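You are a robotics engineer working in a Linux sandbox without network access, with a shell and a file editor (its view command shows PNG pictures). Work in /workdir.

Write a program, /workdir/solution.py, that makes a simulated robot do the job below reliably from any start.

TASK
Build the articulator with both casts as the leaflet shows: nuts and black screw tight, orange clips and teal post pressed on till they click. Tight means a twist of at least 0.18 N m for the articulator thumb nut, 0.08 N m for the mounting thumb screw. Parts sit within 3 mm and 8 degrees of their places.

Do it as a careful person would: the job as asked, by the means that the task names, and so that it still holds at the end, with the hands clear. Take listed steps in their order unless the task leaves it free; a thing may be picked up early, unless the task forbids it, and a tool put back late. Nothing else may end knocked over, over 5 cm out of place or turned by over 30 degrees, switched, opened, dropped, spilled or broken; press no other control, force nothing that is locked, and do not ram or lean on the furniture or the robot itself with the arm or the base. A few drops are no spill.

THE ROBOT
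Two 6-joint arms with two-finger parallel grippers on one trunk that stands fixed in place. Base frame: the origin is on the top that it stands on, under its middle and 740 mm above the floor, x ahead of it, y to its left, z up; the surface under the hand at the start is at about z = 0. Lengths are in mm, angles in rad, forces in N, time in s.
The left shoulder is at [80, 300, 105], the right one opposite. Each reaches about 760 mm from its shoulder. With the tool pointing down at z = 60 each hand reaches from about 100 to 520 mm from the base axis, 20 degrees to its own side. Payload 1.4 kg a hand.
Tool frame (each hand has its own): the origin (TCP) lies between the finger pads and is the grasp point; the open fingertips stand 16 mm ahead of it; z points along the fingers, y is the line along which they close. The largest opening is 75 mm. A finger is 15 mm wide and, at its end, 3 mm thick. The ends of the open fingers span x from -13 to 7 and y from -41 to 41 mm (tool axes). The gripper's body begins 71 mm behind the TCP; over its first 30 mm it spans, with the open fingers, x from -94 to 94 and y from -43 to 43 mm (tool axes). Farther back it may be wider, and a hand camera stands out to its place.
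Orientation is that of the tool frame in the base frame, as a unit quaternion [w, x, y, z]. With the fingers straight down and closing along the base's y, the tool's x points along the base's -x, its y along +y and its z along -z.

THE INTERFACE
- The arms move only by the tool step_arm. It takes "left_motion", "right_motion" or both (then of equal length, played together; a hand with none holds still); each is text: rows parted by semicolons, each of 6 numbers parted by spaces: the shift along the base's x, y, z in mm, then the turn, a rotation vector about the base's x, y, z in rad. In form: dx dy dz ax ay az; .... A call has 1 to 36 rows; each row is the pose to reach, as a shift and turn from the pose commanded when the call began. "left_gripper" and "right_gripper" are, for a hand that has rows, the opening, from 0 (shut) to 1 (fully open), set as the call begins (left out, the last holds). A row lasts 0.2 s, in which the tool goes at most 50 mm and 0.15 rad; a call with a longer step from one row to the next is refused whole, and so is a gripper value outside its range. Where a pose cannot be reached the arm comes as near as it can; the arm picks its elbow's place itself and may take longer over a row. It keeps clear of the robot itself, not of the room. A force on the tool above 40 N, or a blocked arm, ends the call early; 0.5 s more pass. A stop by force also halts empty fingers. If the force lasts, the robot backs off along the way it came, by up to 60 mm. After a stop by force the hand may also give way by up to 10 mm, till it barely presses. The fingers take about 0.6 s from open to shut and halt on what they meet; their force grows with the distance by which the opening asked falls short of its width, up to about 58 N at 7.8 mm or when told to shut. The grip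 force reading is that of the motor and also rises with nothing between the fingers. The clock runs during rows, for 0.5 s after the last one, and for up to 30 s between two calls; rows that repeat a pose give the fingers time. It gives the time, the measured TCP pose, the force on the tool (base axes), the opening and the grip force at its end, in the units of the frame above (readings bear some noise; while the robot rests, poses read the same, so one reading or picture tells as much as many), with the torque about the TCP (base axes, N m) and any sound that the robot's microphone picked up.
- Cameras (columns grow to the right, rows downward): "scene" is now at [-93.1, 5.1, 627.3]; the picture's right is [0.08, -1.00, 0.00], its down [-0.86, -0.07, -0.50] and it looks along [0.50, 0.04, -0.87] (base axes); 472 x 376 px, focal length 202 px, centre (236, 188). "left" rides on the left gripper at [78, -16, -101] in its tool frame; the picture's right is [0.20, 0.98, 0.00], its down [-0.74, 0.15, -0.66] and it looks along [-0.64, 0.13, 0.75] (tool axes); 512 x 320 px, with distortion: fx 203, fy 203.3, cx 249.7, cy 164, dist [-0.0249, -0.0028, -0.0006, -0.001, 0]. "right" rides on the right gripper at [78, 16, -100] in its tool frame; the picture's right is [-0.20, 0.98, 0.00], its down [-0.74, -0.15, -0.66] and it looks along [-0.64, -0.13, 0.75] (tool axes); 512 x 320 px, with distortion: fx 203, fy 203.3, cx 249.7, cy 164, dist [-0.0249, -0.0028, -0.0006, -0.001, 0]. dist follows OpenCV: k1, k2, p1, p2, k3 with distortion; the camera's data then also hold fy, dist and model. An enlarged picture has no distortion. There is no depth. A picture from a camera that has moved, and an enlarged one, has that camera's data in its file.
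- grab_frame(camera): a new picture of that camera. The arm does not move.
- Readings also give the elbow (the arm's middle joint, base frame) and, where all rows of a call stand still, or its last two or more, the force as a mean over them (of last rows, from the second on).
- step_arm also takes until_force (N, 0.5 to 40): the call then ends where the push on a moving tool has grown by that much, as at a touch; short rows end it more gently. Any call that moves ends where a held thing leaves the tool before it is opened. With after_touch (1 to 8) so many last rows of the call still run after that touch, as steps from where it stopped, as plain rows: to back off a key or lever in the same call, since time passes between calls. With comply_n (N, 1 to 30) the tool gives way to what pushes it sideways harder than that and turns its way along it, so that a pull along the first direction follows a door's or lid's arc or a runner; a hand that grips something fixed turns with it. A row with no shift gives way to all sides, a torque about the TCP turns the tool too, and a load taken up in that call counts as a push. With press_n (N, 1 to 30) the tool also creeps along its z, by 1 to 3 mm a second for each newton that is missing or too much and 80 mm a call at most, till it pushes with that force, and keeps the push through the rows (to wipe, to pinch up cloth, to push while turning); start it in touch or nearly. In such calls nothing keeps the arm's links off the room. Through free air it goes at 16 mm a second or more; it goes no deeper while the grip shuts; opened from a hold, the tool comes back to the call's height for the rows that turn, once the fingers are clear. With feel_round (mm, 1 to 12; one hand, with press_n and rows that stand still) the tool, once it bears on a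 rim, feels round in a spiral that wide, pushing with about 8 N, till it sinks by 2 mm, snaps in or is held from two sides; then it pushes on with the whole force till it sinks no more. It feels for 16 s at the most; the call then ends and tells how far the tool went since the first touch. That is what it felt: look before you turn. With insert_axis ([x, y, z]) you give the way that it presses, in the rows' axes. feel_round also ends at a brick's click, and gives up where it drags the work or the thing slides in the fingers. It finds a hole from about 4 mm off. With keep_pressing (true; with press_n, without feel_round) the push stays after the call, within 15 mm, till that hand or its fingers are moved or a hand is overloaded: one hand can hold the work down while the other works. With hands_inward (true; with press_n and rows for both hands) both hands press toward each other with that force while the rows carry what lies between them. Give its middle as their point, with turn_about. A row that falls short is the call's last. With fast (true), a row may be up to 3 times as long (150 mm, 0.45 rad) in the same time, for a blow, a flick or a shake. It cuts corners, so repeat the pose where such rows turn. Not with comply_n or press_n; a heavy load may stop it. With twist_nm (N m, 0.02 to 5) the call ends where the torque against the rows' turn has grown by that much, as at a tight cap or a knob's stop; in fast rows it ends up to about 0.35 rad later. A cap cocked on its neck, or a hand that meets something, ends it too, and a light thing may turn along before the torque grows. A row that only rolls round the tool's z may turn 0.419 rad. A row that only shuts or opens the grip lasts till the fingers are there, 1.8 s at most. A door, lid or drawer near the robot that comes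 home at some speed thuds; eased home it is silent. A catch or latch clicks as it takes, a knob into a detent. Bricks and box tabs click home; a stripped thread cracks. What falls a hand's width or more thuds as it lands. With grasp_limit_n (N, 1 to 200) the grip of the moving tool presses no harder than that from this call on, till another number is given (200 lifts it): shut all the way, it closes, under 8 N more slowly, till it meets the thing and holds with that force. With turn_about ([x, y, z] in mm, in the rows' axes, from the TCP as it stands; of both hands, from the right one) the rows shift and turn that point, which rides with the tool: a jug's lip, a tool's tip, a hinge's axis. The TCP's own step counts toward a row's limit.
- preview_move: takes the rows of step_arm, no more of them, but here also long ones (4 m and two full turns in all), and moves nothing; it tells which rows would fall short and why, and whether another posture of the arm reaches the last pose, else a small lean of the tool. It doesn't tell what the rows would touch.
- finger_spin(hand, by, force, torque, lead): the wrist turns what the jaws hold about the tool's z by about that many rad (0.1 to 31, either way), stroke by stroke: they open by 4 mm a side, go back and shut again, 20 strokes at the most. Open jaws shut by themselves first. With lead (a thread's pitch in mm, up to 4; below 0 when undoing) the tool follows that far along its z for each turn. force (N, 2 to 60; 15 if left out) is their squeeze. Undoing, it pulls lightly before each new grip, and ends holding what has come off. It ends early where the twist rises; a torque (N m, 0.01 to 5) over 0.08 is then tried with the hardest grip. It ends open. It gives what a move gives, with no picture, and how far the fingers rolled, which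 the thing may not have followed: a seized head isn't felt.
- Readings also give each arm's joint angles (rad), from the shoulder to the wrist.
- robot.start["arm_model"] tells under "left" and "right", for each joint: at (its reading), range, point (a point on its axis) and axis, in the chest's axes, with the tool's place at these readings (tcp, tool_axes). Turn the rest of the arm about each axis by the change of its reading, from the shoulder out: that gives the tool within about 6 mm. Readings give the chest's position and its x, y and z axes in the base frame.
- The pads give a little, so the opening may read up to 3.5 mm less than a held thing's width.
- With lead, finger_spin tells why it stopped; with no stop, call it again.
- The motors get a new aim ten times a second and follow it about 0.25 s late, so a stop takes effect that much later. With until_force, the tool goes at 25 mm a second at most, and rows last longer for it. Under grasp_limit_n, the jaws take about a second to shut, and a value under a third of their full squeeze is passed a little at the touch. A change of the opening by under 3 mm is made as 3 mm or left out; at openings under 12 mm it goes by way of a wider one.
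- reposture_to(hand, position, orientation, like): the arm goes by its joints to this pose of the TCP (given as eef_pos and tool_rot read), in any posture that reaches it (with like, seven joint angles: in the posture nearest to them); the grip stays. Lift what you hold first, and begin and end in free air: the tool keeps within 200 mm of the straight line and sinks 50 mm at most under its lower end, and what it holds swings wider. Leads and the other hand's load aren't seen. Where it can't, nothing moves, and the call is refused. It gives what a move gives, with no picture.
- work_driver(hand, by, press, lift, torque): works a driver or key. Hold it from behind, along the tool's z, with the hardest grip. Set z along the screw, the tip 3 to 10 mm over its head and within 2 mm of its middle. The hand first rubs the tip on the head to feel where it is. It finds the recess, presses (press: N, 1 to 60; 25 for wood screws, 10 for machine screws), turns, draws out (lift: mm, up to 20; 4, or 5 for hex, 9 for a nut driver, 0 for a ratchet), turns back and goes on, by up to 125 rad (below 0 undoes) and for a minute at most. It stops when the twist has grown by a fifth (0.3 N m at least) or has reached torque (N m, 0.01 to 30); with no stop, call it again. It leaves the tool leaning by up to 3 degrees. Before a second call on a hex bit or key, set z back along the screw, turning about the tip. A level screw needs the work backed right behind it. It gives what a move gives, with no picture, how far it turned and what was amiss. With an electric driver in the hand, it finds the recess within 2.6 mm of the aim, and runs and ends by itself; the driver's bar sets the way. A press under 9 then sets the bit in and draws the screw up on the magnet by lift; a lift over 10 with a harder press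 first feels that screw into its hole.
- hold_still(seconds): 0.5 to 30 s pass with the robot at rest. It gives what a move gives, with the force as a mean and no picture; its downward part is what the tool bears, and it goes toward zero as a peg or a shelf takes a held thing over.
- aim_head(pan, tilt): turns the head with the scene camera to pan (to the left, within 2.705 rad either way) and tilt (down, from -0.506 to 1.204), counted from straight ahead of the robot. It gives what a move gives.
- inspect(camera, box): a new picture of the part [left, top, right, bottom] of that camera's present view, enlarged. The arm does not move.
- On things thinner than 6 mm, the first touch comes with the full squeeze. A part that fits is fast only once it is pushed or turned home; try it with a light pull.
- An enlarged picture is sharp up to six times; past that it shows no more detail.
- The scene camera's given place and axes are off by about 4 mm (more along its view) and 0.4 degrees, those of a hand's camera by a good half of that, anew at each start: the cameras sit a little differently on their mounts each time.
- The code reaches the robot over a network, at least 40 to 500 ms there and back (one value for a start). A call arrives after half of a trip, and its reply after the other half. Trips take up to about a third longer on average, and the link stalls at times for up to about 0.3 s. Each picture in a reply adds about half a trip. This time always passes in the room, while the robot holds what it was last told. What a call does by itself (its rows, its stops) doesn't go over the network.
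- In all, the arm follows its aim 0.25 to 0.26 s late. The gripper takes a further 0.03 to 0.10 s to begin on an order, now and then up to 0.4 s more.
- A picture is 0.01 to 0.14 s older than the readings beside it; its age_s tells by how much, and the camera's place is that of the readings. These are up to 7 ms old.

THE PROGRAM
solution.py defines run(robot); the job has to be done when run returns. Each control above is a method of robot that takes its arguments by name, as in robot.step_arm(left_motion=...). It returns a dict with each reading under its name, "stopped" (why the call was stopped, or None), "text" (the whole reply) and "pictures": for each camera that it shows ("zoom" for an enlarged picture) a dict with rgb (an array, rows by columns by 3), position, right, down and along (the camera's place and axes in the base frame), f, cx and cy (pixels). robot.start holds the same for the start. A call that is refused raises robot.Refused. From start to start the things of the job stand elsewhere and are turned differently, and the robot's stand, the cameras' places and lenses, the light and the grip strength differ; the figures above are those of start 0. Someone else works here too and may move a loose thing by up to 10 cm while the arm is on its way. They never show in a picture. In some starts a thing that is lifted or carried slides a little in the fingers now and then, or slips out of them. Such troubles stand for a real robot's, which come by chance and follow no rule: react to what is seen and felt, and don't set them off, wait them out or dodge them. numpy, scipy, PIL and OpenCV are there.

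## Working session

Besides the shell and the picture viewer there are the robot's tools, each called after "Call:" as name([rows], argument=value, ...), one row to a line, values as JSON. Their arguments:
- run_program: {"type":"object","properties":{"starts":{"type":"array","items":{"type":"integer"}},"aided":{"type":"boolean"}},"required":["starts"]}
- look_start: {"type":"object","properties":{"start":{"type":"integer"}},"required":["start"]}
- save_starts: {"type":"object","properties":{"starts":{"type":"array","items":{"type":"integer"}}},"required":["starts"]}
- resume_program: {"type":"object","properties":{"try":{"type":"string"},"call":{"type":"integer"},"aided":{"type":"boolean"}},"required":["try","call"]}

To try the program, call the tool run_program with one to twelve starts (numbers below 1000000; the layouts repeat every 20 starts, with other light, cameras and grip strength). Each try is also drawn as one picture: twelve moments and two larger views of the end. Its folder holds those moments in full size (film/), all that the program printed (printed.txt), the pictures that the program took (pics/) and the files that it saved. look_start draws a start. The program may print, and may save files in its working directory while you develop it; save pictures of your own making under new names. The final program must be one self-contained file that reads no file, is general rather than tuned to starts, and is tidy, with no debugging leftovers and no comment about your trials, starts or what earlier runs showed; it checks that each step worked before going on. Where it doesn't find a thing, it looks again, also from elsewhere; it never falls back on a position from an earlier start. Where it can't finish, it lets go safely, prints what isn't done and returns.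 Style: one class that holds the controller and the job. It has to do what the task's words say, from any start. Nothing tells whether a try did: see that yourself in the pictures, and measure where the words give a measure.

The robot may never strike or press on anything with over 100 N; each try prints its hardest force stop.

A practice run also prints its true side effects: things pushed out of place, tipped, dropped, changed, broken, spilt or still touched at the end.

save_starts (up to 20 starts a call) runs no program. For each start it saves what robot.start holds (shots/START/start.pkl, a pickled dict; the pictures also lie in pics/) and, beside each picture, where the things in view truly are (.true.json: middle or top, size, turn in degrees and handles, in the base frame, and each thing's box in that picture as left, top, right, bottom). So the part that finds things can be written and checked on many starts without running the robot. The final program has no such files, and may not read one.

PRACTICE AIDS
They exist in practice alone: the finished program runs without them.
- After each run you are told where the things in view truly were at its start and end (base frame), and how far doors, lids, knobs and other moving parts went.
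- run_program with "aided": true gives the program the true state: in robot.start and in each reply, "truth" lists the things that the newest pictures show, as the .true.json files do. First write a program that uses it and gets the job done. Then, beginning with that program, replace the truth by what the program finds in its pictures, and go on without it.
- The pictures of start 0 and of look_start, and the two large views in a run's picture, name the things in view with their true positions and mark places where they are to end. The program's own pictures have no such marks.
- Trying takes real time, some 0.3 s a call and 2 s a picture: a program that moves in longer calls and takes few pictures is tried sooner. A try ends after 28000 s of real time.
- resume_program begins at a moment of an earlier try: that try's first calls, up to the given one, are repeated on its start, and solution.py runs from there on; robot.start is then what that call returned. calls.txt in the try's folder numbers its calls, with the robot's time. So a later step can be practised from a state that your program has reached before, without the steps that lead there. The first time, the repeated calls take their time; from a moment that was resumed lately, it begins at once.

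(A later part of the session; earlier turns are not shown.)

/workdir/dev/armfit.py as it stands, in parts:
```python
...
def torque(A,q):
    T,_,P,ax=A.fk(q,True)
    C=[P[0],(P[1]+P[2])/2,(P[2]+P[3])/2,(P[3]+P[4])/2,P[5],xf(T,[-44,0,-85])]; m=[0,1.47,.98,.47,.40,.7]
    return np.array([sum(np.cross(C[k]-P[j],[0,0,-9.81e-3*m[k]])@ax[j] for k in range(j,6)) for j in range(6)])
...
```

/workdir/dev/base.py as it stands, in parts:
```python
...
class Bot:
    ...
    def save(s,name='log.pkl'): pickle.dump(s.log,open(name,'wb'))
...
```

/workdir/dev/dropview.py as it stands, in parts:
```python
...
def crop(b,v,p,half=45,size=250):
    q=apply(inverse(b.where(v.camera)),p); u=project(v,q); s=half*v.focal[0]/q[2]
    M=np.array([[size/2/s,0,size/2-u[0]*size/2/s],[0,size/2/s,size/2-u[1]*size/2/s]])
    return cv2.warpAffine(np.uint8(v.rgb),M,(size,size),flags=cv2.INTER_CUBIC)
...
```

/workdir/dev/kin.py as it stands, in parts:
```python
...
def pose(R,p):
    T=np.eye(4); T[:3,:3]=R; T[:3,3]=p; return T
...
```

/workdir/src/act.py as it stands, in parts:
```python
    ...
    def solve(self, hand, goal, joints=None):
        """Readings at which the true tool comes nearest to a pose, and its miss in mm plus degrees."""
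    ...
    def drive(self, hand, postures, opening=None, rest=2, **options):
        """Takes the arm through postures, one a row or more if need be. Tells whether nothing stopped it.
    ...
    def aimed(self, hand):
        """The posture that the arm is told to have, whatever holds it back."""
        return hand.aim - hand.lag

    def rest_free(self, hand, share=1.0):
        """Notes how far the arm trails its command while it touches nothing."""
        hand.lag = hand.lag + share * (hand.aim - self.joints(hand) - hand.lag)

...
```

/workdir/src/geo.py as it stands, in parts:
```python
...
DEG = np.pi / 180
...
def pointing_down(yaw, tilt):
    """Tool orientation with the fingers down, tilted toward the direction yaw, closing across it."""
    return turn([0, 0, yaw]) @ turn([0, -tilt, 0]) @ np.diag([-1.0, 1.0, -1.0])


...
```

```bash
cd /workdir && cat > src/x_fric.py <<'E'


def experiment(b):
    h = b.hands[0]
    for x, y, yaw in ((310, 145, 88), (310, 25, 72), (236, 85, -62)):
        at = lambda d: b.solve(h, pose((x, y, 160), pointing_down(d * DEG, 0)))[0]
        b.drive(h, list(np.linspace(b.aimed(h), at(yaw - 30), 12))); b.drive(h, [at(yaw)], rest=4); b.rest_free(h)
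        seen = [h.torque[2]]
        for d in np.arange(0, 20, 1.2):
            b.drive(h, [at(yaw - d)], rest=0); seen.append(h.torque[2])
        b.say('FREE', x, y, seen, 'mean %.3f sd %.3f' % (np.mean(seen[6:]), np.std(seen[6:])))
E
python3 dev/make.py --exp x_fric; grep -h "TIGHTEN True" runs/041_start3[0-3]/printed.txt | cut -c1-220
```

```text
[296 585s]   TIGHTEN True [-0.01, -0.02, 0.07, 0.07, 0.18, 0.16, 0.22, 0.1, 0.13, 0.21, 0.17, 0.25, 0.31, 0.07, 0.23, 0.32, 0.32] J6 -16.9 w 25.3 25.0
[434 884s]   TIGHTEN True [-0.06, -0.04, 0.05, 0.06, 0.12, 0.05, 0.09, 0.18, 0.17, 0.23, 0.26, 0.24, 0.34, 0.24, 0.24, 0.23, 0.25, 0.28, 0.29, 0.51, 0.34] J6 -21.7 w 25.0 25.0
[1064 1964s]   TIGHTEN True [-0.03, 0.05, 0.1, 0.18, 0.13, 0.18, 0.15, 0.14, 0.17, 0.22, 0.34] J6 -8.1 w 25.3 25.3
[259 534s]   TIGHTEN True [-0.07, -0.01, 0.03, 0.06, 0.06, 0.11, 0.2, 0.09, 0.19, 0.15, 0.29, 0.17, 0.26, 0.22, 0.18, 0.31, 0.34] J6 -17.0 w 25.1 25.1
[434 881s]   TIGHTEN True [0.14, 0.18, 0.24, 0.3, 0.51, 0.4] J6 -2.6 w 26.2 26.2
[974 1735s]   TIGHTEN True [-0.08, 0.03, 0.02, 0.13, 0.14, 0.14, 0.12, 0.17, 0.16, 0.27, 0.38] J6 -7.6 w 25.3 25.3
[271 614s]   TIGHTEN True [-0.15, -0.05, -0.07, 0.1, 0.23, 0.14, 0.1, 0.09, 0.12, 0.15, 0.17, 0.21, 0.23, 0.19, 0.25, 0.28, 0.26, 0.29, 0.32, 0.42] J6 -20.7 w 25.7 25.1
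[438 979s]   TIGHTEN True [0.11, 0.14, 0.27, 0.37, 0.39] J6 -1.9 w 26.2 26.2
[984 1995s]   TIGHTEN True [-0.12, 0.02, 0.09, 0.14, 0.15, 0.12, 0.13, 0.12, 0.14, 0.14, 0.18, 0.23, 0.3] J6 -9.9 w 25.4 25.4
[248 509s]   TIGHTEN True [-0.01, 0.1, 0.1, 0.12, 0.12, 0.16, 0.18, 0.15, 0.18, 0.21, 0.41, 0.35] J6 -11.2 w 26.6 26.6
[378 807s]   TIGHTEN True [0.11, 0.11, 0.12, 0.16, 0.13, 0.17, 0.2, 0.24, 0.22, 0.3, 0.13, 0.28, 0.3, 0.38, 0.52] J6 -14.7 w 26.0 26.0
[919 1693s]   TIGHTEN True [-0.1, 0.04, 0.15, 0.12, 0.13, 0.16, 0.17, 0.17, 0.32, 0.38] J6 -6.7 w 25.3 25.3
```

Call:
run_program(starts=[30,31,35], aided=true)

```text
start 30: the program ran to its end; ended at 63 s after 57 calls; force stops 0; side effects: none; picture: runs/048_start30/film.png
truly, at the start (base frame, mm): column sleeve middle [286.0, 215.0, 39.0], turned -90.0 degrees; column sleeve middle [286.0, 265.0, 39.0], turned -90.0 degrees; hinge bridge middle [233.0, 315.0, 26.0], turned 0.0 degrees; pin table middle [266.0, -395.0, 14.0], turned -90.0 degrees; lower mounting plate middle [186.0, -220.0, 16.0], turned -90.0 degrees; lower study cast middle [184.0, -310.0, 22.0], turned -90.0 degrees; upper study cast middle [270.0, -315.0, 25.0], turned -90.0 degrees; upper mounting plate middle [274.0, -225.0, 14.0], turned -90.0 degrees; upper arm middle [236.0, 385.0, 23.0], turned -90.0 degrees; incisal pin middle [191.0, 460.0, 56.0], turned -90.0 degrees; articulator thumb nut middle [344.0, -240.0, 16.0], turned -90.0 degrees; hinge clip middle [231.0, 210.0, 15.0], turned -90.0 degrees; articulator thumb nut middle [344.0, -305.0, 16.0], turned -90.0 degrees; hinge clip middle [231.0, 262.0, 15.0], turned -90.0 degrees; jaw leaflet middle [551.0, 255.0, 133.0], turned -90.0 degrees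; articulator leaflet middle [569.0, -247.0, 133.0], turned -91.0 degrees
truly, at the end (base frame, mm): column sleeve middle [286.0, 215.0, 39.0], turned -90.0 degrees; column sleeve middle [286.0, 265.0, 39.0], turned -90.0 degrees; hinge bridge middle [233.0, 315.0, 26.0], turned 0.0 degrees; pin table middle [266.0, -395.0, 14.0], turned -90.0 degrees; lower mounting plate middle [186.0, -220.0, 16.0], turned -90.0 degrees; lower study cast middle [184.0, -310.0, 22.0], turned -90.0 degrees; upper study cast middle [270.0, -315.0, 25.0], turned -90.0 degrees; upper mounting plate middle [274.0, -225.0, 14.0], turned -90.0 degrees; upper arm middle [236.0, 385.0, 23.0], turned -90.0 degrees; articulator thumb nut middle [344.0, -240.0, 16.0], turned -90.0 degrees; hinge clip middle [231.0, 210.0, 15.0], turned -90.0 degrees; articulator thumb nut middle [344.0, -305.0, 16.0], turned -90.0 degrees; hinge clip middle [231.0, 262.0, 15.0], turned -90.0 degrees; articulator base middle [243.0, 85.0, 61.0], turned -90.0 degrees; articulator board middle [266.0, 30.0, 15.0], turned -90.0 degrees; articulator leaflet middle [569.0, -247.0, 133.0], turned -91.0 degrees
                                                                                                                                                                                                                                                                                                                                                                                                                                                                                                                                                                                                                                                                                                                                                                                                                                                                                                                                                                                                                                                                                                                                                                                                                                                            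                                                                                                                                                                                                                                                                                                                                                                                                                                                                                                                                                                                                                                                                                                                                                                                                                                                                                                                                                                                                                                                                                                                                                                                                                                                                                                                                
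done 0

start 31: the program ran to its end; ended at 61 s after 57 calls; force stops 0; side effects: none; picture: runs/048_start31/film.png
truly, at the start (base frame, mm): column sleeve middle [286.0, 215.0, 39.0], turned -90.0 degrees; column sleeve middle [286.0, 265.0, 39.0], turned -90.0 degrees; hinge bridge middle [233.0, 315.0, 26.0], turned 0.0 degrees; pin table middle [266.0, -395.0, 14.0], turned -90.0 degrees; lower mounting plate middle [186.0, -220.0, 16.0], turned -90.0 degrees; lower study cast middle [184.0, -310.0, 22.0], turned -90.0 degrees; upper study cast middle [270.0, -315.0, 25.0], turned -90.0 degrees; upper mounting plate middle [274.0, -225.0, 14.0], turned -90.0 degrees; upper arm middle [236.0, 385.0, 23.0], turned -90.0 degrees; incisal pin middle [191.0, 460.0, 56.0], turned -90.0 degrees; articulator thumb nut middle [344.0, -240.0, 16.0], turned -90.0 degrees; hinge clip middle [231.0, 210.0, 15.0], turned -90.0 degrees; articulator thumb nut middle [344.0, -305.0, 16.0], turned -90.0 degrees; hinge clip middle [231.0, 262.0, 15.0], turned -90.0 degrees; rest post middle [176.0, 230.0, 22.0], turned -90.0 degrees; jaw leaflet middle [551.0, 255.0, 133.0], turned -90.0 degrees
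truly, at the end (base frame, mm): column sleeve middle [286.0, 215.0, 39.0], turned -90.0 degrees; column sleeve middle [286.0, 265.0, 39.0], turned -90.0 degrees; hinge bridge middle [233.0, 315.0, 26.0], turned 0.0 degrees; pin table middle [266.0, -395.0, 14.0], turned -90.0 degrees; lower mounting plate middle [186.0, -220.0, 16.0], turned -90.0 degrees; lower study cast middle [184.0, -310.0, 22.0], turned -90.0 degrees; upper study cast middle [270.0, -315.0, 25.0], turned -90.0 degrees; upper mounting plate middle [274.0, -225.0, 14.0], turned -90.0 degrees; upper arm middle [236.0, 385.0, 23.0], turned -90.0 degrees; articulator thumb nut middle [344.0, -240.0, 16.0], turned -90.0 degrees; hinge clip middle [231.0, 210.0, 15.0], turned -90.0 degrees; articulator thumb nut middle [344.0, -305.0, 16.0], turned -90.0 degrees; hinge clip middle [231.0, 262.0, 15.0], turned -90.0 degrees; rest post middle [176.0, 230.0, 22.0], turned -90.0 degrees; articulator base middle [243.0, 85.0, 61.0], turned -90.0 degrees; articulator board middle [266.0, 30.0, 15.0], turned -90.0 degrees
                                                                                                                                                                                                                                                                                                                                                                                                                                                                                                                                                                                                                                                                                                                                                                                                                                                                                                                                                                                                                                                                                                                                                                                                                                                                                                                                                  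                                                                                                                                                                                                                                                                                                                                                                                                                                                                                                                                                                                                                                                                                                                                                                                                                                                                                                                                                                                                                                                                                                                                                                                                                                          
done 0

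start 35: the program ran to its end; ended at 72 s after 57 calls; force stops 0; side effects: none; picture: runs/048_start35/film.png
truly, at the start (base frame, mm): column sleeve middle [286.0, 215.0, 39.0], turned -90.0 degrees; column sleeve middle [286.0, 265.0, 39.0], turned -90.0 degrees; hinge bridge middle [233.0, 315.0, 26.0], turned 0.0 degrees; pin table middle [266.0, -395.0, 14.0], turned -90.0 degrees; lower mounting plate middle [186.0, -220.0, 16.0], turned -90.0 degrees; lower study cast middle [184.0, -310.0, 22.0], turned -90.0 degrees; upper study cast middle [270.0, -315.0, 25.0], turned -90.0 degrees; upper mounting plate middle [274.0, -225.0, 14.0], turned -90.0 degrees; upper arm middle [236.0, 385.0, 23.0], turned -90.0 degrees; incisal pin middle [191.0, 460.0, 56.0], turned -90.0 degrees; articulator thumb nut middle [344.0, -240.0, 16.0], turned -90.0 degrees; hinge clip middle [231.0, 210.0, 15.0], turned -90.0 degrees; articulator thumb nut middle [344.0, -305.0, 16.0], turned -90.0 degrees; hinge clip middle [231.0, 262.0, 15.0], turned -90.0 degrees; rest post middle [176.0, 230.0, 22.0], turned -90.0 degrees; jaw leaflet middle [551.0, 255.0, 133.0], turned -90.0 degrees
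truly, at the end (base frame, mm): column sleeve middle [286.0, 215.0, 39.0], turned -90.0 degrees; column sleeve middle [286.0, 265.0, 39.0], turned -90.0 degrees; hinge bridge middle [233.0, 315.0, 26.0], turned 0.0 degrees; pin table middle [266.0, -395.0, 14.0], turned -90.0 degrees; lower mounting plate middle [186.0, -220.0, 16.0], turned -90.0 degrees; lower study cast middle [184.0, -310.0, 22.0], turned -90.0 degrees; upper study cast middle [270.0, -315.0, 25.0], turned -90.0 degrees; upper mounting plate middle [274.0, -225.0, 14.0], turned -90.0 degrees; upper arm middle [236.0, 385.0, 23.0], turned -90.0 degrees; articulator thumb nut middle [344.0, -240.0, 16.0], turned -90.0 degrees; hinge clip middle [231.0, 210.0, 15.0], turned -90.0 degrees; articulator thumb nut middle [344.0, -305.0, 16.0], turned -90.0 degrees; hinge clip middle [231.0, 262.0, 15.0], turned -90.0 degrees; rest post middle [176.0, 230.0, 22.0], turned -90.0 degrees; articulator base middle [243.0, 85.0, 61.0], turned -90.0 degrees; articulator board middle [266.0, 30.0, 15.0], turned -90.0 degrees
                                                                                                                                                                                                                                                                                                                                                                                                                                                                                                                                                                                                                                                                                                                                                                                                                                                                                                                                                                                                                                                                                                                                                                                                                                                                                                                                                  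                                                                                                                                                                                                                                                                                                                                                                                                                                                                                                                                                                                                                                                                                                                                                                                                                                                                                                                                                                                                                                                                                                                                                                                                                                          
done 0
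```

```bash
cd /workdir && grep -h "FREE\|Error\|reach" runs/048*/printed.txt | cut -c1-220; python3 dev/make.py --final; cmp solution.py dev/final_v9.py
```

```text
[19 19s] FREE 310 145 [-0.01, 0.02, -0.01, 0.02, 0.01, 0.01, 0.06, 0.01, 0.0, 0.0, 0.01, 0.01, -0.02, 0.02, -0.04, 0.01, 0.03, 0.03] mean 0.010 sd 0.024
[38 39s] FREE 310 25 [-0.05, 0.0, 0.03, 0.04, -0.04, 0.05, 0.04, 0.0, 0.0, 0.03, 0.01, 0.02, 0.04, 0.02, 0.04, 0.02, 0.03, -0.01] mean 0.020 sd 0.016
[57 63s] FREE 236 85 [0.02, -0.01, 0.0, 0.0, 0.03, 0.04, 0.01, 0.0, -0.01, 0.01, 0.0, 0.01, -0.01, -0.02, 0.03, 0.08, 0.04, 0.02] mean 0.013 sd 0.026
[19 19s] FREE 310 145 [-0.02, 0.02, -0.01, 0.02, 0.01, -0.02, -0.01, 0.0, 0.02, 0.04, 0.02, 0.03, -0.02, 0.03, 0.02, 0.01, 0.01, -0.02] mean 0.011 sd 0.019
[38 38s] FREE 310 25 [0.0, 0.03, 0.02, 0.0, -0.01, 0.01, 0.01, 0.02, 0.04, 0.01, 0.08, 0.03, 0.02, 0.03, 0.0, 0.01, 0.01, 0.01] mean 0.023 sd 0.020
[57 61s] FREE 236 85 [-0.03, -0.02, 0.0, -0.02, 0.03, -0.03, 0.03, -0.02, 0.01, 0.01, -0.02, -0.03, 0.03, 0.02, 0.01, 0.01, 0.0, 0.0] mean 0.004 sd 0.018
[19 23s] FREE 310 145 [0.0, -0.01, 0.06, 0.05, -0.03, 0.01, 0.01, 0.0, 0.0, 0.03, 0.05, 0.04, 0.03, 0.03, 0.01, 0.03, 0.02, 0.02] mean 0.023 sd 0.015
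[38 45s] FREE 310 25 [-0.02, -0.01, 0.0, 0.01, 0.0, 0.05, 0.08, -0.01, 0.03, 0.02, 0.01, 0.04, 0.0, 0.03, 0.02, 0.01, 0.02, 0.02] mean 0.023 sd 0.022
[57 72s] FREE 236 85 [-0.05, 0.01, -0.01, 0.04, 0.03, 0.03, -0.01, 0.02, 0.01, 0.02, 0.0, 0.01, 0.0, -0.01, 0.03, 0.02, 0.04, 0.01] mean 0.012 sd 0.015
```

```bash
cd /workdir && python3 - <<'E'
import cv2,numpy as np
T=[]
for s in range(50,62):
    im=cv2.imread(f'runs/047_start{s}/film.png')
    a=cv2.resize(im[740:860,235:355],(270,270),interpolation=cv2.INTER_CUBIC)
    b=cv2.resize(im[400:600,995:1245],(338,270),interpolation=cv2.INTER_CUBIC)
    t=np.hstack([b,a]); cv2.putText(t,str(s),(5,22),0,0.8,(255,255,255),2); T.append(t)
cv2.imwrite('/tmp/ends.png',np.vstack([np.hstack(T[i:i+3]) for i in range(0,12,3)]))
E
```

```text
(no output)
```

View /tmp/ends.png

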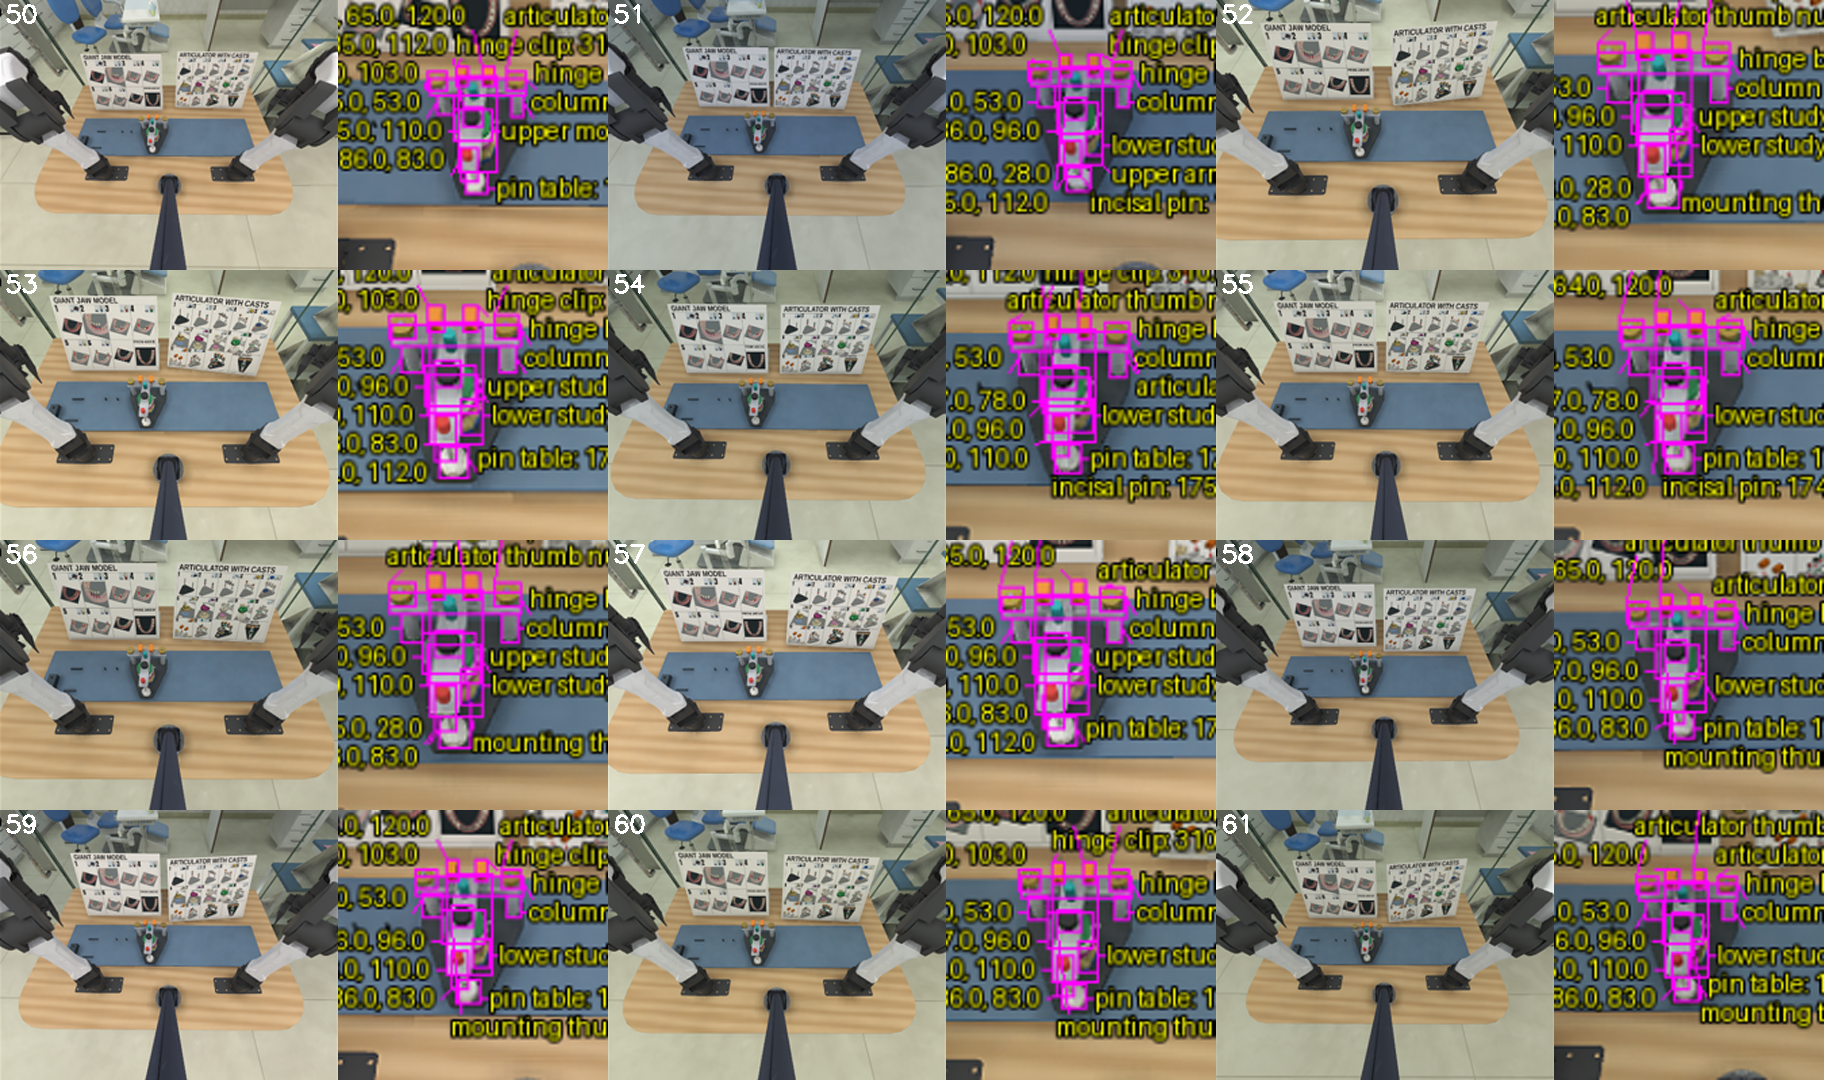

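```bash
cd /workdir && cmp solution.py runs/047_start50/solution.py && echo "final program in place"
```

```text
final program in place
```

Call:
run_program(starts=[62,63,64,65,66,67,68,69])

```text
start 62: the program ran to its end; ended at 2275 s after 1142 calls; force stops 0; side effects: none; picture: runs/049_start62/film.png
truly, at the start (base frame, mm): column sleeve middle [286.0, 215.0, 39.0], turned -90.0 degrees; column sleeve middle [286.0, 265.0, 39.0], turned -90.0 degrees; hinge bridge middle [233.0, 315.0, 26.0], turned 0.0 degrees; pin table middle [266.0, -395.0, 14.0], turned -90.0 degrees; lower mounting plate middle [186.0, -220.0, 16.0], turned -90.0 degrees; lower study cast middle [184.0, -310.0, 22.0], turned -90.0 degrees; upper study cast middle [270.0, -315.0, 25.0], turned -90.0 degrees; upper mounting plate middle [274.0, -225.0, 14.0], turned -90.0 degrees; upper arm middle [236.0, 385.0, 23.0], turned -90.0 degrees; incisal pin middle [191.0, 460.0, 56.0], turned -90.0 degrees; articulator thumb nut middle [344.0, -240.0, 16.0], turned -90.0 degrees; hinge clip middle [231.0, 210.0, 15.0], turned -90.0 degrees; articulator thumb nut middle [344.0, -305.0, 16.0], turned -90.0 degrees; hinge clip middle [231.0, 262.0, 15.0], turned -90.0 degrees; jaw leaflet middle [551.0, 255.0, 133.0], turned -90.0 degrees; articulator leaflet middle [554.0, -235.0, 133.0], turned -84.0 degrees
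truly, at the end (base frame, mm): column sleeve middle [310.0, 26.0, 53.0], turned -126.0 degrees; column sleeve middle [310.0, 146.0, 53.0], turned -133.0 degrees; hinge bridge middle [310.0, 86.0, 102.0], turned -90.0 degrees; pin table middle [174.0, 86.0, 28.0], turned 89.0 degrees; lower mounting plate middle [236.0, 86.0, 30.0], turned -90.0 degrees; lower study cast middle [232.0, 86.0, 46.0], turned -91.0 degrees; wax bite middle [232.0, 87.0, 61.0], turned -92.0 degrees; upper study cast middle [233.0, 87.0, 78.0], turned -92.0 degrees; upper mounting plate middle [237.0, 87.0, 96.0], turned -93.0 degrees; upper arm middle [237.0, 86.0, 110.0], turned -90.0 degrees; incisal pin middle [174.0, 86.0, 83.0], turned 136.0 degrees; articulator thumb nut middle [310.0, 146.0, 103.0], turned -63.0 degrees; hinge clip middle [310.0, 66.0, 120.0], turned -89.0 degrees; articulator thumb nut middle [310.0, 26.0, 103.0], turned -58.0 degrees; hinge clip middle [310.0, 106.0, 120.0], turned -90.0 degrees; mounting thumb screw middle [236.0, 86.0, 112.0], turned -137.0 degrees
The articulator is built.

start 63: the program ran to its end; ended at 1869 s after 949 calls; force stops 0; side effects: none; picture: runs/049_start63/film.png
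truly, at the start (base frame, mm): column sleeve middle [286.0, 215.0, 39.0], turned -90.0 degrees; column sleeve middle [286.0, 265.0, 39.0], turned -90.0 degrees; hinge bridge middle [233.0, 315.0, 26.0], turned 0.0 degrees; pin table middle [266.0, -395.0, 14.0], turned -90.0 degrees; lower mounting plate middle [186.0, -220.0, 16.0], turned -90.0 degrees; lower study cast middle [184.0, -310.0, 22.0], turned -90.0 degrees; upper study cast middle [270.0, -315.0, 25.0], turned -90.0 degrees; upper mounting plate middle [274.0, -225.0, 14.0], turned -90.0 degrees; upper arm middle [236.0, 385.0, 23.0], turned -90.0 degrees; incisal pin middle [191.0, 460.0, 56.0], turned -90.0 degrees; articulator thumb nut middle [344.0, -240.0, 16.0], turned -90.0 degrees; hinge clip middle [231.0, 210.0, 15.0], turned -90.0 degrees; articulator thumb nut middle [344.0, -305.0, 16.0], turned -90.0 degrees; hinge clip middle [231.0, 262.0, 15.0], turned -90.0 degrees; jaw leaflet middle [551.0, 255.0, 133.0], turned -90.0 degrees; articulator leaflet middle [552.0, -254.0, 133.0], turned -90.0 degrees
truly, at the end (base frame, mm): column sleeve middle [311.0, 27.0, 53.0], turned -120.0 degrees; column sleeve middle [310.0, 146.0, 53.0], turned -123.0 degrees; hinge bridge middle [310.0, 87.0, 102.0], turned -90.0 degrees; pin table middle [174.0, 86.0, 28.0], turned 29.0 degrees; lower mounting plate middle [237.0, 86.0, 30.0], turned -90.0 degrees; lower study cast middle [233.0, 87.0, 46.0], turned -91.0 degrees; wax bite middle [233.0, 87.0, 61.0], turned -92.0 degrees; upper study cast middle [234.0, 87.0, 78.0], turned -92.0 degrees; upper mounting plate middle [238.0, 87.0, 96.0], turned -94.0 degrees; upper arm middle [238.0, 86.0, 110.0], turned -90.0 degrees; incisal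 pin middle [174.0, 86.0, 83.0], turned 151.0 degrees; articulator thumb nut middle [311.0, 26.0, 103.0], turned -47.0 degrees; hinge clip middle [310.0, 67.0, 120.0], turned -89.0 degrees; articulator thumb nut middle [310.0, 146.0, 103.0], turned -27.0 degrees; hinge clip middle [310.0, 107.0, 120.0], turned -89.0 degrees; mounting thumb screw middle [237.0, 86.0, 112.0], turned -136.0 degrees
The articulator is built.

start 64: the program ran to its end; ended at 1761 s after 980 calls; force stops 0; side effects: none; picture: runs/049_start64/film.png
truly, at the start (base frame, mm): column sleeve middle [286.0, 215.0, 39.0], turned -90.0 degrees; column sleeve middle [286.0, 265.0, 39.0], turned -90.0 degrees; hinge bridge middle [233.0, 315.0, 26.0], turned 0.0 degrees; pin table middle [266.0, -395.0, 14.0], turned -90.0 degrees; lower mounting plate middle [186.0, -220.0, 16.0], turned -90.0 degrees; lower study cast middle [184.0, -310.0, 22.0], turned -90.0 degrees; upper study cast middle [270.0, -315.0, 25.0], turned -90.0 degrees; upper mounting plate middle [274.0, -225.0, 14.0], turned -90.0 degrees; upper arm middle [236.0, 385.0, 23.0], turned -90.0 degrees; incisal pin middle [191.0, 460.0, 56.0], turned -90.0 degrees; articulator thumb nut middle [344.0, -240.0, 16.0], turned -90.0 degrees; hinge clip middle [231.0, 210.0, 15.0], turned -90.0 degrees; articulator thumb nut middle [344.0, -305.0, 16.0], turned -90.0 degrees; hinge clip middle [231.0, 262.0, 15.0], turned -90.0 degrees; rest post middle [176.0, 230.0, 22.0], turned -90.0 degrees; articulator leaflet middle [530.0, -228.0, 133.0], turned -98.0 degrees
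truly, at the end (base frame, mm): column sleeve middle [311.0, 25.0, 53.0], turned -121.0 degrees; column sleeve middle [311.0, 145.0, 53.0], turned -108.0 degrees; hinge bridge middle [310.0, 85.0, 102.0], turned -90.0 degrees; pin table middle [175.0, 85.0, 28.0], turned -60.0 degrees; lower mounting plate middle [237.0, 85.0, 30.0], turned -90.0 degrees; lower study cast middle [233.0, 86.0, 46.0], turned -91.0 degrees; wax bite middle [233.0, 86.0, 61.0], turned -92.0 degrees; upper study cast middle [234.0, 86.0, 78.0], turned -92.0 degrees; upper mounting plate middle [238.0, 86.0, 96.0], turned -92.0 degrees; upper arm middle [238.0, 86.0, 110.0], turned -90.0 degrees; incisal pin middle [174.0, 86.0, 83.0], turned 150.0 degrees; articulator thumb nut middle [310.0, 145.0, 103.0], turned -64.0 degrees; hinge clip middle [310.0, 65.0, 120.0], turned -89.0 degrees; articulator thumb nut middle [310.0, 25.0, 103.0], turned -92.0 degrees; hinge clip middle [310.0, 105.0, 120.0], turned -89.0 degrees; mounting thumb screw middle [237.0, 86.0, 112.0], turned -149.0 degrees
Trying again: the thumb nut (5) slipped from the fingers.
The articulator is built.

start 65: the program ran to its end; ended at 2160 s after 1036 calls; force stops 0; side effects: none; picture: runs/049_start65/film.png
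truly, at the start (base frame, mm): column sleeve middle [286.0, 215.0, 39.0], turned -90.0 degrees; column sleeve middle [286.0, 265.0, 39.0], turned -90.0 degrees; hinge bridge middle [233.0, 315.0, 26.0], turned 0.0 degrees; pin table middle [266.0, -395.0, 14.0], turned -90.0 degrees; lower mounting plate middle [186.0, -220.0, 16.0], turned -90.0 degrees; lower study cast middle [184.0, -310.0, 22.0], turned -90.0 degrees; upper study cast middle [270.0, -315.0, 25.0], turned -90.0 degrees; upper mounting plate middle [274.0, -225.0, 14.0], turned -90.0 degrees; upper arm middle [236.0, 385.0, 23.0], turned -90.0 degrees; incisal pin middle [191.0, 460.0, 56.0], turned -90.0 degrees; articulator thumb nut middle [344.0, -240.0, 16.0], turned -90.0 degrees; hinge clip middle [231.0, 210.0, 15.0], turned -90.0 degrees; articulator thumb nut middle [344.0, -305.0, 16.0], turned -90.0 degrees; hinge clip middle [231.0, 262.0, 15.0], turned -90.0 degrees; rest post middle [176.0, 230.0, 22.0], turned -90.0 degrees; articulator leaflet middle [518.0, -258.0, 133.0], turned -87.0 degrees
truly, at the end (base frame, mm): column sleeve middle [310.0, 25.0, 53.0], turned -120.0 degrees; column sleeve middle [311.0, 145.0, 53.0], turned -118.0 degrees; hinge bridge middle [310.0, 85.0, 102.0], turned -90.0 degrees; pin table middle [174.0, 86.0, 28.0], turned -34.0 degrees; lower mounting plate middle [236.0, 86.0, 30.0], turned -91.0 degrees; lower study cast middle [233.0, 86.0, 46.0], turned -91.0 degrees; wax bite middle [233.0, 86.0, 61.0], turned -93.0 degrees; upper study cast middle [233.0, 87.0, 78.0], turned -93.0 degrees; upper mounting plate middle [238.0, 87.0, 96.0], turned -95.0 degrees; upper arm middle [237.0, 85.0, 110.0], turned -91.0 degrees; incisal pin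 middle [174.0, 86.0, 83.0], turned 135.0 degrees; articulator thumb nut middle [310.0, 145.0, 103.0], turned -55.0 degrees; hinge clip middle [310.0, 65.0, 120.0], turned -90.0 degrees; articulator thumb nut middle [310.0, 25.0, 103.0], turned -54.0 degrees; hinge clip middle [310.0, 105.0, 120.0], turned -90.0 degrees; mounting thumb screw middle [236.0, 85.0, 112.0], turned -166.0 degrees
Trying again: the wax bite (9) slipped from the fingers.
The articulator is built.

start 66: the program ran to its end; ended at 1954 s after 1012 calls; force stops 0; side effects: none; picture: runs/049_start66/film.png
truly, at the start (base frame, mm): column sleeve middle [286.0, 215.0, 39.0], turned -90.0 degrees; column sleeve middle [286.0, 265.0, 39.0], turned -90.0 degrees; hinge bridge middle [233.0, 315.0, 26.0], turned 0.0 degrees; pin table middle [266.0, -395.0, 14.0], turned -90.0 degrees; lower mounting plate middle [186.0, -220.0, 16.0], turned -90.0 degrees; lower study cast middle [184.0, -310.0, 22.0], turned -90.0 degrees; upper study cast middle [270.0, -315.0, 25.0], turned -90.0 degrees; upper mounting plate middle [274.0, -225.0, 14.0], turned -90.0 degrees; upper arm middle [236.0, 385.0, 23.0], turned -90.0 degrees; incisal pin middle [191.0, 460.0, 56.0], turned -90.0 degrees; articulator thumb nut middle [344.0, -240.0, 16.0], turned -90.0 degrees; hinge clip middle [231.0, 210.0, 15.0], turned -90.0 degrees; articulator thumb nut middle [344.0, -305.0, 16.0], turned -90.0 degrees; hinge clip middle [231.0, 262.0, 15.0], turned -90.0 degrees; rest post middle [176.0, 230.0, 22.0], turned -90.0 degrees; jaw leaflet middle [551.0, 255.0, 133.0], turned -90.0 degrees
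truly, at the end (base frame, mm): column sleeve middle [310.0, 25.0, 53.0], turned -122.0 degrees; column sleeve middle [310.0, 145.0, 53.0], turned -123.0 degrees; hinge bridge middle [310.0, 85.0, 102.0], turned -90.0 degrees; pin table middle [174.0, 85.0, 28.0], turned -62.0 degrees; lower mounting plate middle [236.0, 85.0, 30.0], turned -90.0 degrees; lower study cast middle [232.0, 86.0, 46.0], turned -91.0 degrees; wax bite middle [232.0, 86.0, 61.0], turned -92.0 degrees; upper study cast middle [233.0, 87.0, 78.0], turned -93.0 degrees; upper mounting plate middle [237.0, 86.0, 96.0], turned -94.0 degrees; upper arm middle [237.0, 85.0, 110.0], turned -90.0 degrees; incisal pin middle [174.0, 85.0, 83.0], turned 133.0 degrees; articulator thumb nut middle [310.0, 145.0, 103.0], turned -65.0 degrees; hinge clip middle [309.0, 65.0, 120.0], turned -90.0 degrees; articulator thumb nut middle [310.0, 25.0, 103.0], turned -76.0 degrees; hinge clip middle [310.0, 105.0, 120.0], turned -89.0 degrees; mounting thumb screw middle [236.0, 85.0, 112.0], turned -166.0 degrees
Trying again: the lower plate (6) slipped from the fingers.
The articulator is built.

start 67: the program ran to its end; ended at 1903 s after 947 calls; force stops 0; side effects: none; picture: runs/049_start67/film.png
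truly, at the start (base frame, mm): column sleeve middle [286.0, 215.0, 39.0], turned -90.0 degrees; column sleeve middle [286.0, 265.0, 39.0], turned -90.0 degrees; hinge bridge middle [233.0, 315.0, 26.0], turned 0.0 degrees; pin table middle [266.0, -395.0, 14.0], turned -90.0 degrees; lower mounting plate middle [186.0, -220.0, 16.0], turned -90.0 degrees; lower study cast middle [184.0, -310.0, 22.0], turned -90.0 degrees; upper study cast middle [270.0, -315.0, 25.0], turned -90.0 degrees; upper mounting plate middle [274.0, -225.0, 14.0], turned -90.0 degrees; upper arm middle [236.0, 385.0, 23.0], turned -90.0 degrees; incisal pin middle [191.0, 460.0, 56.0], turned -90.0 degrees; articulator thumb nut middle [344.0, -240.0, 16.0], turned -90.0 degrees; hinge clip middle [231.0, 210.0, 15.0], turned -90.0 degrees; articulator thumb nut middle [344.0, -305.0, 16.0], turned -90.0 degrees; hinge clip middle [231.0, 262.0, 15.0], turned -90.0 degrees; jaw leaflet middle [551.0, 255.0, 133.0], turned -90.0 degrees; articulator leaflet middle [553.0, -202.0, 133.0], turned -87.0 degrees
truly, at the end (base frame, mm): column sleeve middle [310.0, 25.0, 53.0], turned -125.0 degrees; column sleeve middle [310.0, 145.0, 53.0], turned -124.0 degrees; hinge bridge middle [310.0, 85.0, 102.0], turned -90.0 degrees; pin table middle [174.0, 86.0, 28.0], turned 30.0 degrees; lower mounting plate middle [236.0, 86.0, 30.0], turned -90.0 degrees; lower study cast middle [233.0, 86.0, 46.0], turned -91.0 degrees; wax bite middle [233.0, 86.0, 61.0], turned -92.0 degrees; upper study cast middle [233.0, 87.0, 78.0], turned -92.0 degrees; upper mounting plate middle [238.0, 87.0, 96.0], turned -93.0 degrees; upper arm middle [238.0, 86.0, 110.0], turned -90.0 degrees; incisal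 pin middle [175.0, 86.0, 83.0], turned 135.0 degrees; articulator thumb nut middle [310.0, 25.0, 103.0], turned -45.0 degrees; hinge clip middle [310.0, 65.0, 120.0], turned -89.0 degrees; articulator thumb nut middle [310.0, 145.0, 103.0], turned -43.0 degrees; hinge clip middle [310.0, 105.0, 120.0], turned -89.0 degrees; mounting thumb screw middle [237.0, 86.0, 112.0], turned -137.0 degrees
The articulator is built.

start 68: the program ran to its end; ended at 1990 s after 955 calls; force stops 0; side effects: none; picture: runs/049_start68/film.png
truly, at the start (base frame, mm): column sleeve middle [286.0, 215.0, 39.0], turned -90.0 degrees; column sleeve middle [286.0, 265.0, 39.0], turned -90.0 degrees; hinge bridge middle [233.0, 315.0, 26.0], turned 0.0 degrees; pin table middle [266.0, -395.0, 14.0], turned -90.0 degrees; lower mounting plate middle [186.0, -220.0, 16.0], turned -90.0 degrees; lower study cast middle [184.0, -310.0, 22.0], turned -90.0 degrees; upper study cast middle [270.0, -315.0, 25.0], turned -90.0 degrees; upper mounting plate middle [274.0, -225.0, 14.0], turned -90.0 degrees; upper arm middle [236.0, 385.0, 23.0], turned -90.0 degrees; incisal pin middle [191.0, 460.0, 56.0], turned -90.0 degrees; articulator thumb nut middle [344.0, -240.0, 16.0], turned -90.0 degrees; hinge clip middle [231.0, 210.0, 15.0], turned -90.0 degrees; articulator thumb nut middle [344.0, -305.0, 16.0], turned -90.0 degrees; hinge clip middle [231.0, 262.0, 15.0], turned -90.0 degrees; rest post middle [176.0, 230.0, 22.0], turned -90.0 degrees; articulator leaflet middle [526.0, -231.0, 133.0], turned -94.0 degrees
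truly, at the end (base frame, mm): column sleeve middle [310.0, 25.0, 53.0], turned -120.0 degrees; column sleeve middle [310.0, 146.0, 53.0], turned -107.0 degrees; hinge bridge middle [310.0, 86.0, 102.0], turned -90.0 degrees; pin table middle [174.0, 86.0, 28.0], turned 73.0 degrees; lower mounting plate middle [236.0, 86.0, 30.0], turned -90.0 degrees; lower study cast middle [233.0, 86.0, 46.0], turned -91.0 degrees; wax bite middle [233.0, 86.0, 61.0], turned -92.0 degrees; upper study cast middle [233.0, 87.0, 78.0], turned -93.0 degrees; upper mounting plate middle [238.0, 87.0, 96.0], turned -93.0 degrees; upper arm middle [238.0, 85.0, 110.0], turned -90.0 degrees; incisal pin middle [174.0, 85.0, 83.0], turned 149.0 degrees; articulator thumb nut middle [310.0, 25.0, 103.0], turned -41.0 degrees; hinge clip middle [310.0, 106.0, 120.0], turned -90.0 degrees; articulator thumb nut middle [310.0, 145.0, 103.0], turned -44.0 degrees; hinge clip middle [310.0, 66.0, 120.0], turned -89.0 degrees; mounting thumb screw middle [236.0, 85.0, 112.0], turned -121.0 degrees
The articulator is built.

start 69: the program ran to its end; ended at 1711 s after 1001 calls; force stops 0; side effects: none; picture: runs/049_start69/film.png
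truly, at the start (base frame, mm): column sleeve middle [286.0, 215.0, 39.0], turned -90.0 degrees; column sleeve middle [286.0, 265.0, 39.0], turned -90.0 degrees; hinge bridge middle [233.0, 315.0, 26.0], turned 0.0 degrees; pin table middle [266.0, -395.0, 14.0], turned -90.0 degrees; lower mounting plate middle [186.0, -220.0, 16.0], turned -90.0 degrees; lower study cast middle [184.0, -310.0, 22.0], turned -90.0 degrees; upper study cast middle [270.0, -315.0, 25.0], turned -90.0 degrees; upper mounting plate middle [274.0, -225.0, 14.0], turned -90.0 degrees; upper arm middle [236.0, 385.0, 23.0], turned -90.0 degrees; incisal pin middle [191.0, 460.0, 56.0], turned -90.0 degrees; articulator thumb nut middle [344.0, -240.0, 16.0], turned -90.0 degrees; hinge clip middle [231.0, 210.0, 15.0], turned -90.0 degrees; articulator thumb nut middle [344.0, -305.0, 16.0], turned -90.0 degrees; hinge clip middle [231.0, 262.0, 15.0], turned -90.0 degrees; jaw leaflet middle [551.0, 255.0, 133.0], turned -90.0 degrees; articulator leaflet middle [547.0, -187.0, 133.0], turned -90.0 degrees
truly, at the end (base frame, mm): column sleeve middle [311.0, 25.0, 53.0], turned -120.0 degrees; column sleeve middle [311.0, 145.0, 53.0], turned -121.0 degrees; hinge bridge middle [310.0, 85.0, 102.0], turned -90.0 degrees; pin table middle [174.0, 85.0, 28.0], turned -61.0 degrees; lower mounting plate middle [237.0, 85.0, 30.0], turned -90.0 degrees; lower study cast middle [233.0, 86.0, 46.0], turned -90.0 degrees; wax bite middle [233.0, 86.0, 61.0], turned -92.0 degrees; upper study cast middle [233.0, 86.0, 78.0], turned -93.0 degrees; upper mounting plate middle [238.0, 87.0, 96.0], turned -93.0 degrees; upper arm middle [238.0, 85.0, 110.0], turned -90.0 degrees; incisal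 pin middle [174.0, 85.0, 83.0], turned 152.0 degrees; articulator thumb nut middle [310.0, 145.0, 103.0], turned -68.0 degrees; hinge clip middle [310.0, 65.0, 120.0], turned -89.0 degrees; articulator thumb nut middle [310.0, 25.0, 103.0], turned -79.0 degrees; hinge clip middle [310.0, 105.0, 120.0], turned -90.0 degrees; mounting thumb screw middle [236.0, 85.0, 112.0], turned 179.0 degrees
The articulator is built.
```

```bash
cd /workdir && cmp solution.py dev/final_v9.py && echo same && wc -l solution.py && ls runs | tail -12 && python3 -c "
from PIL import Image
ims=[]
for s in range(62,70):
    im=Image.open(f'runs/049_start{s}/film.png').convert('RGB')
    a=im.crop((235,740,355,860)).resize((400,400),Image.LANCZOS)
    b=im.crop((995,400,1245,600)).resize((500,400),Image.LANCZOS)
    t=Image.new('RGB',(900,400)); t.paste(a,(0,0)); t.paste(b,(400,0)); ims.append(t)
W=Image.new('RGB',(1800,1600))
for i,t in enumerate(ims): W.paste(t,((i%2)*900,(i//2)*400))
W.save('dev/ends_62_69.png'); print(im.size)
"
```

```text
same
2013 solution.py
047_start61
048_start30
048_start31
048_start35
049_start62
049_start63
049_start64
049_start65
049_start66
049_start67
049_start68
049_start69
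(1280, 1000)
```

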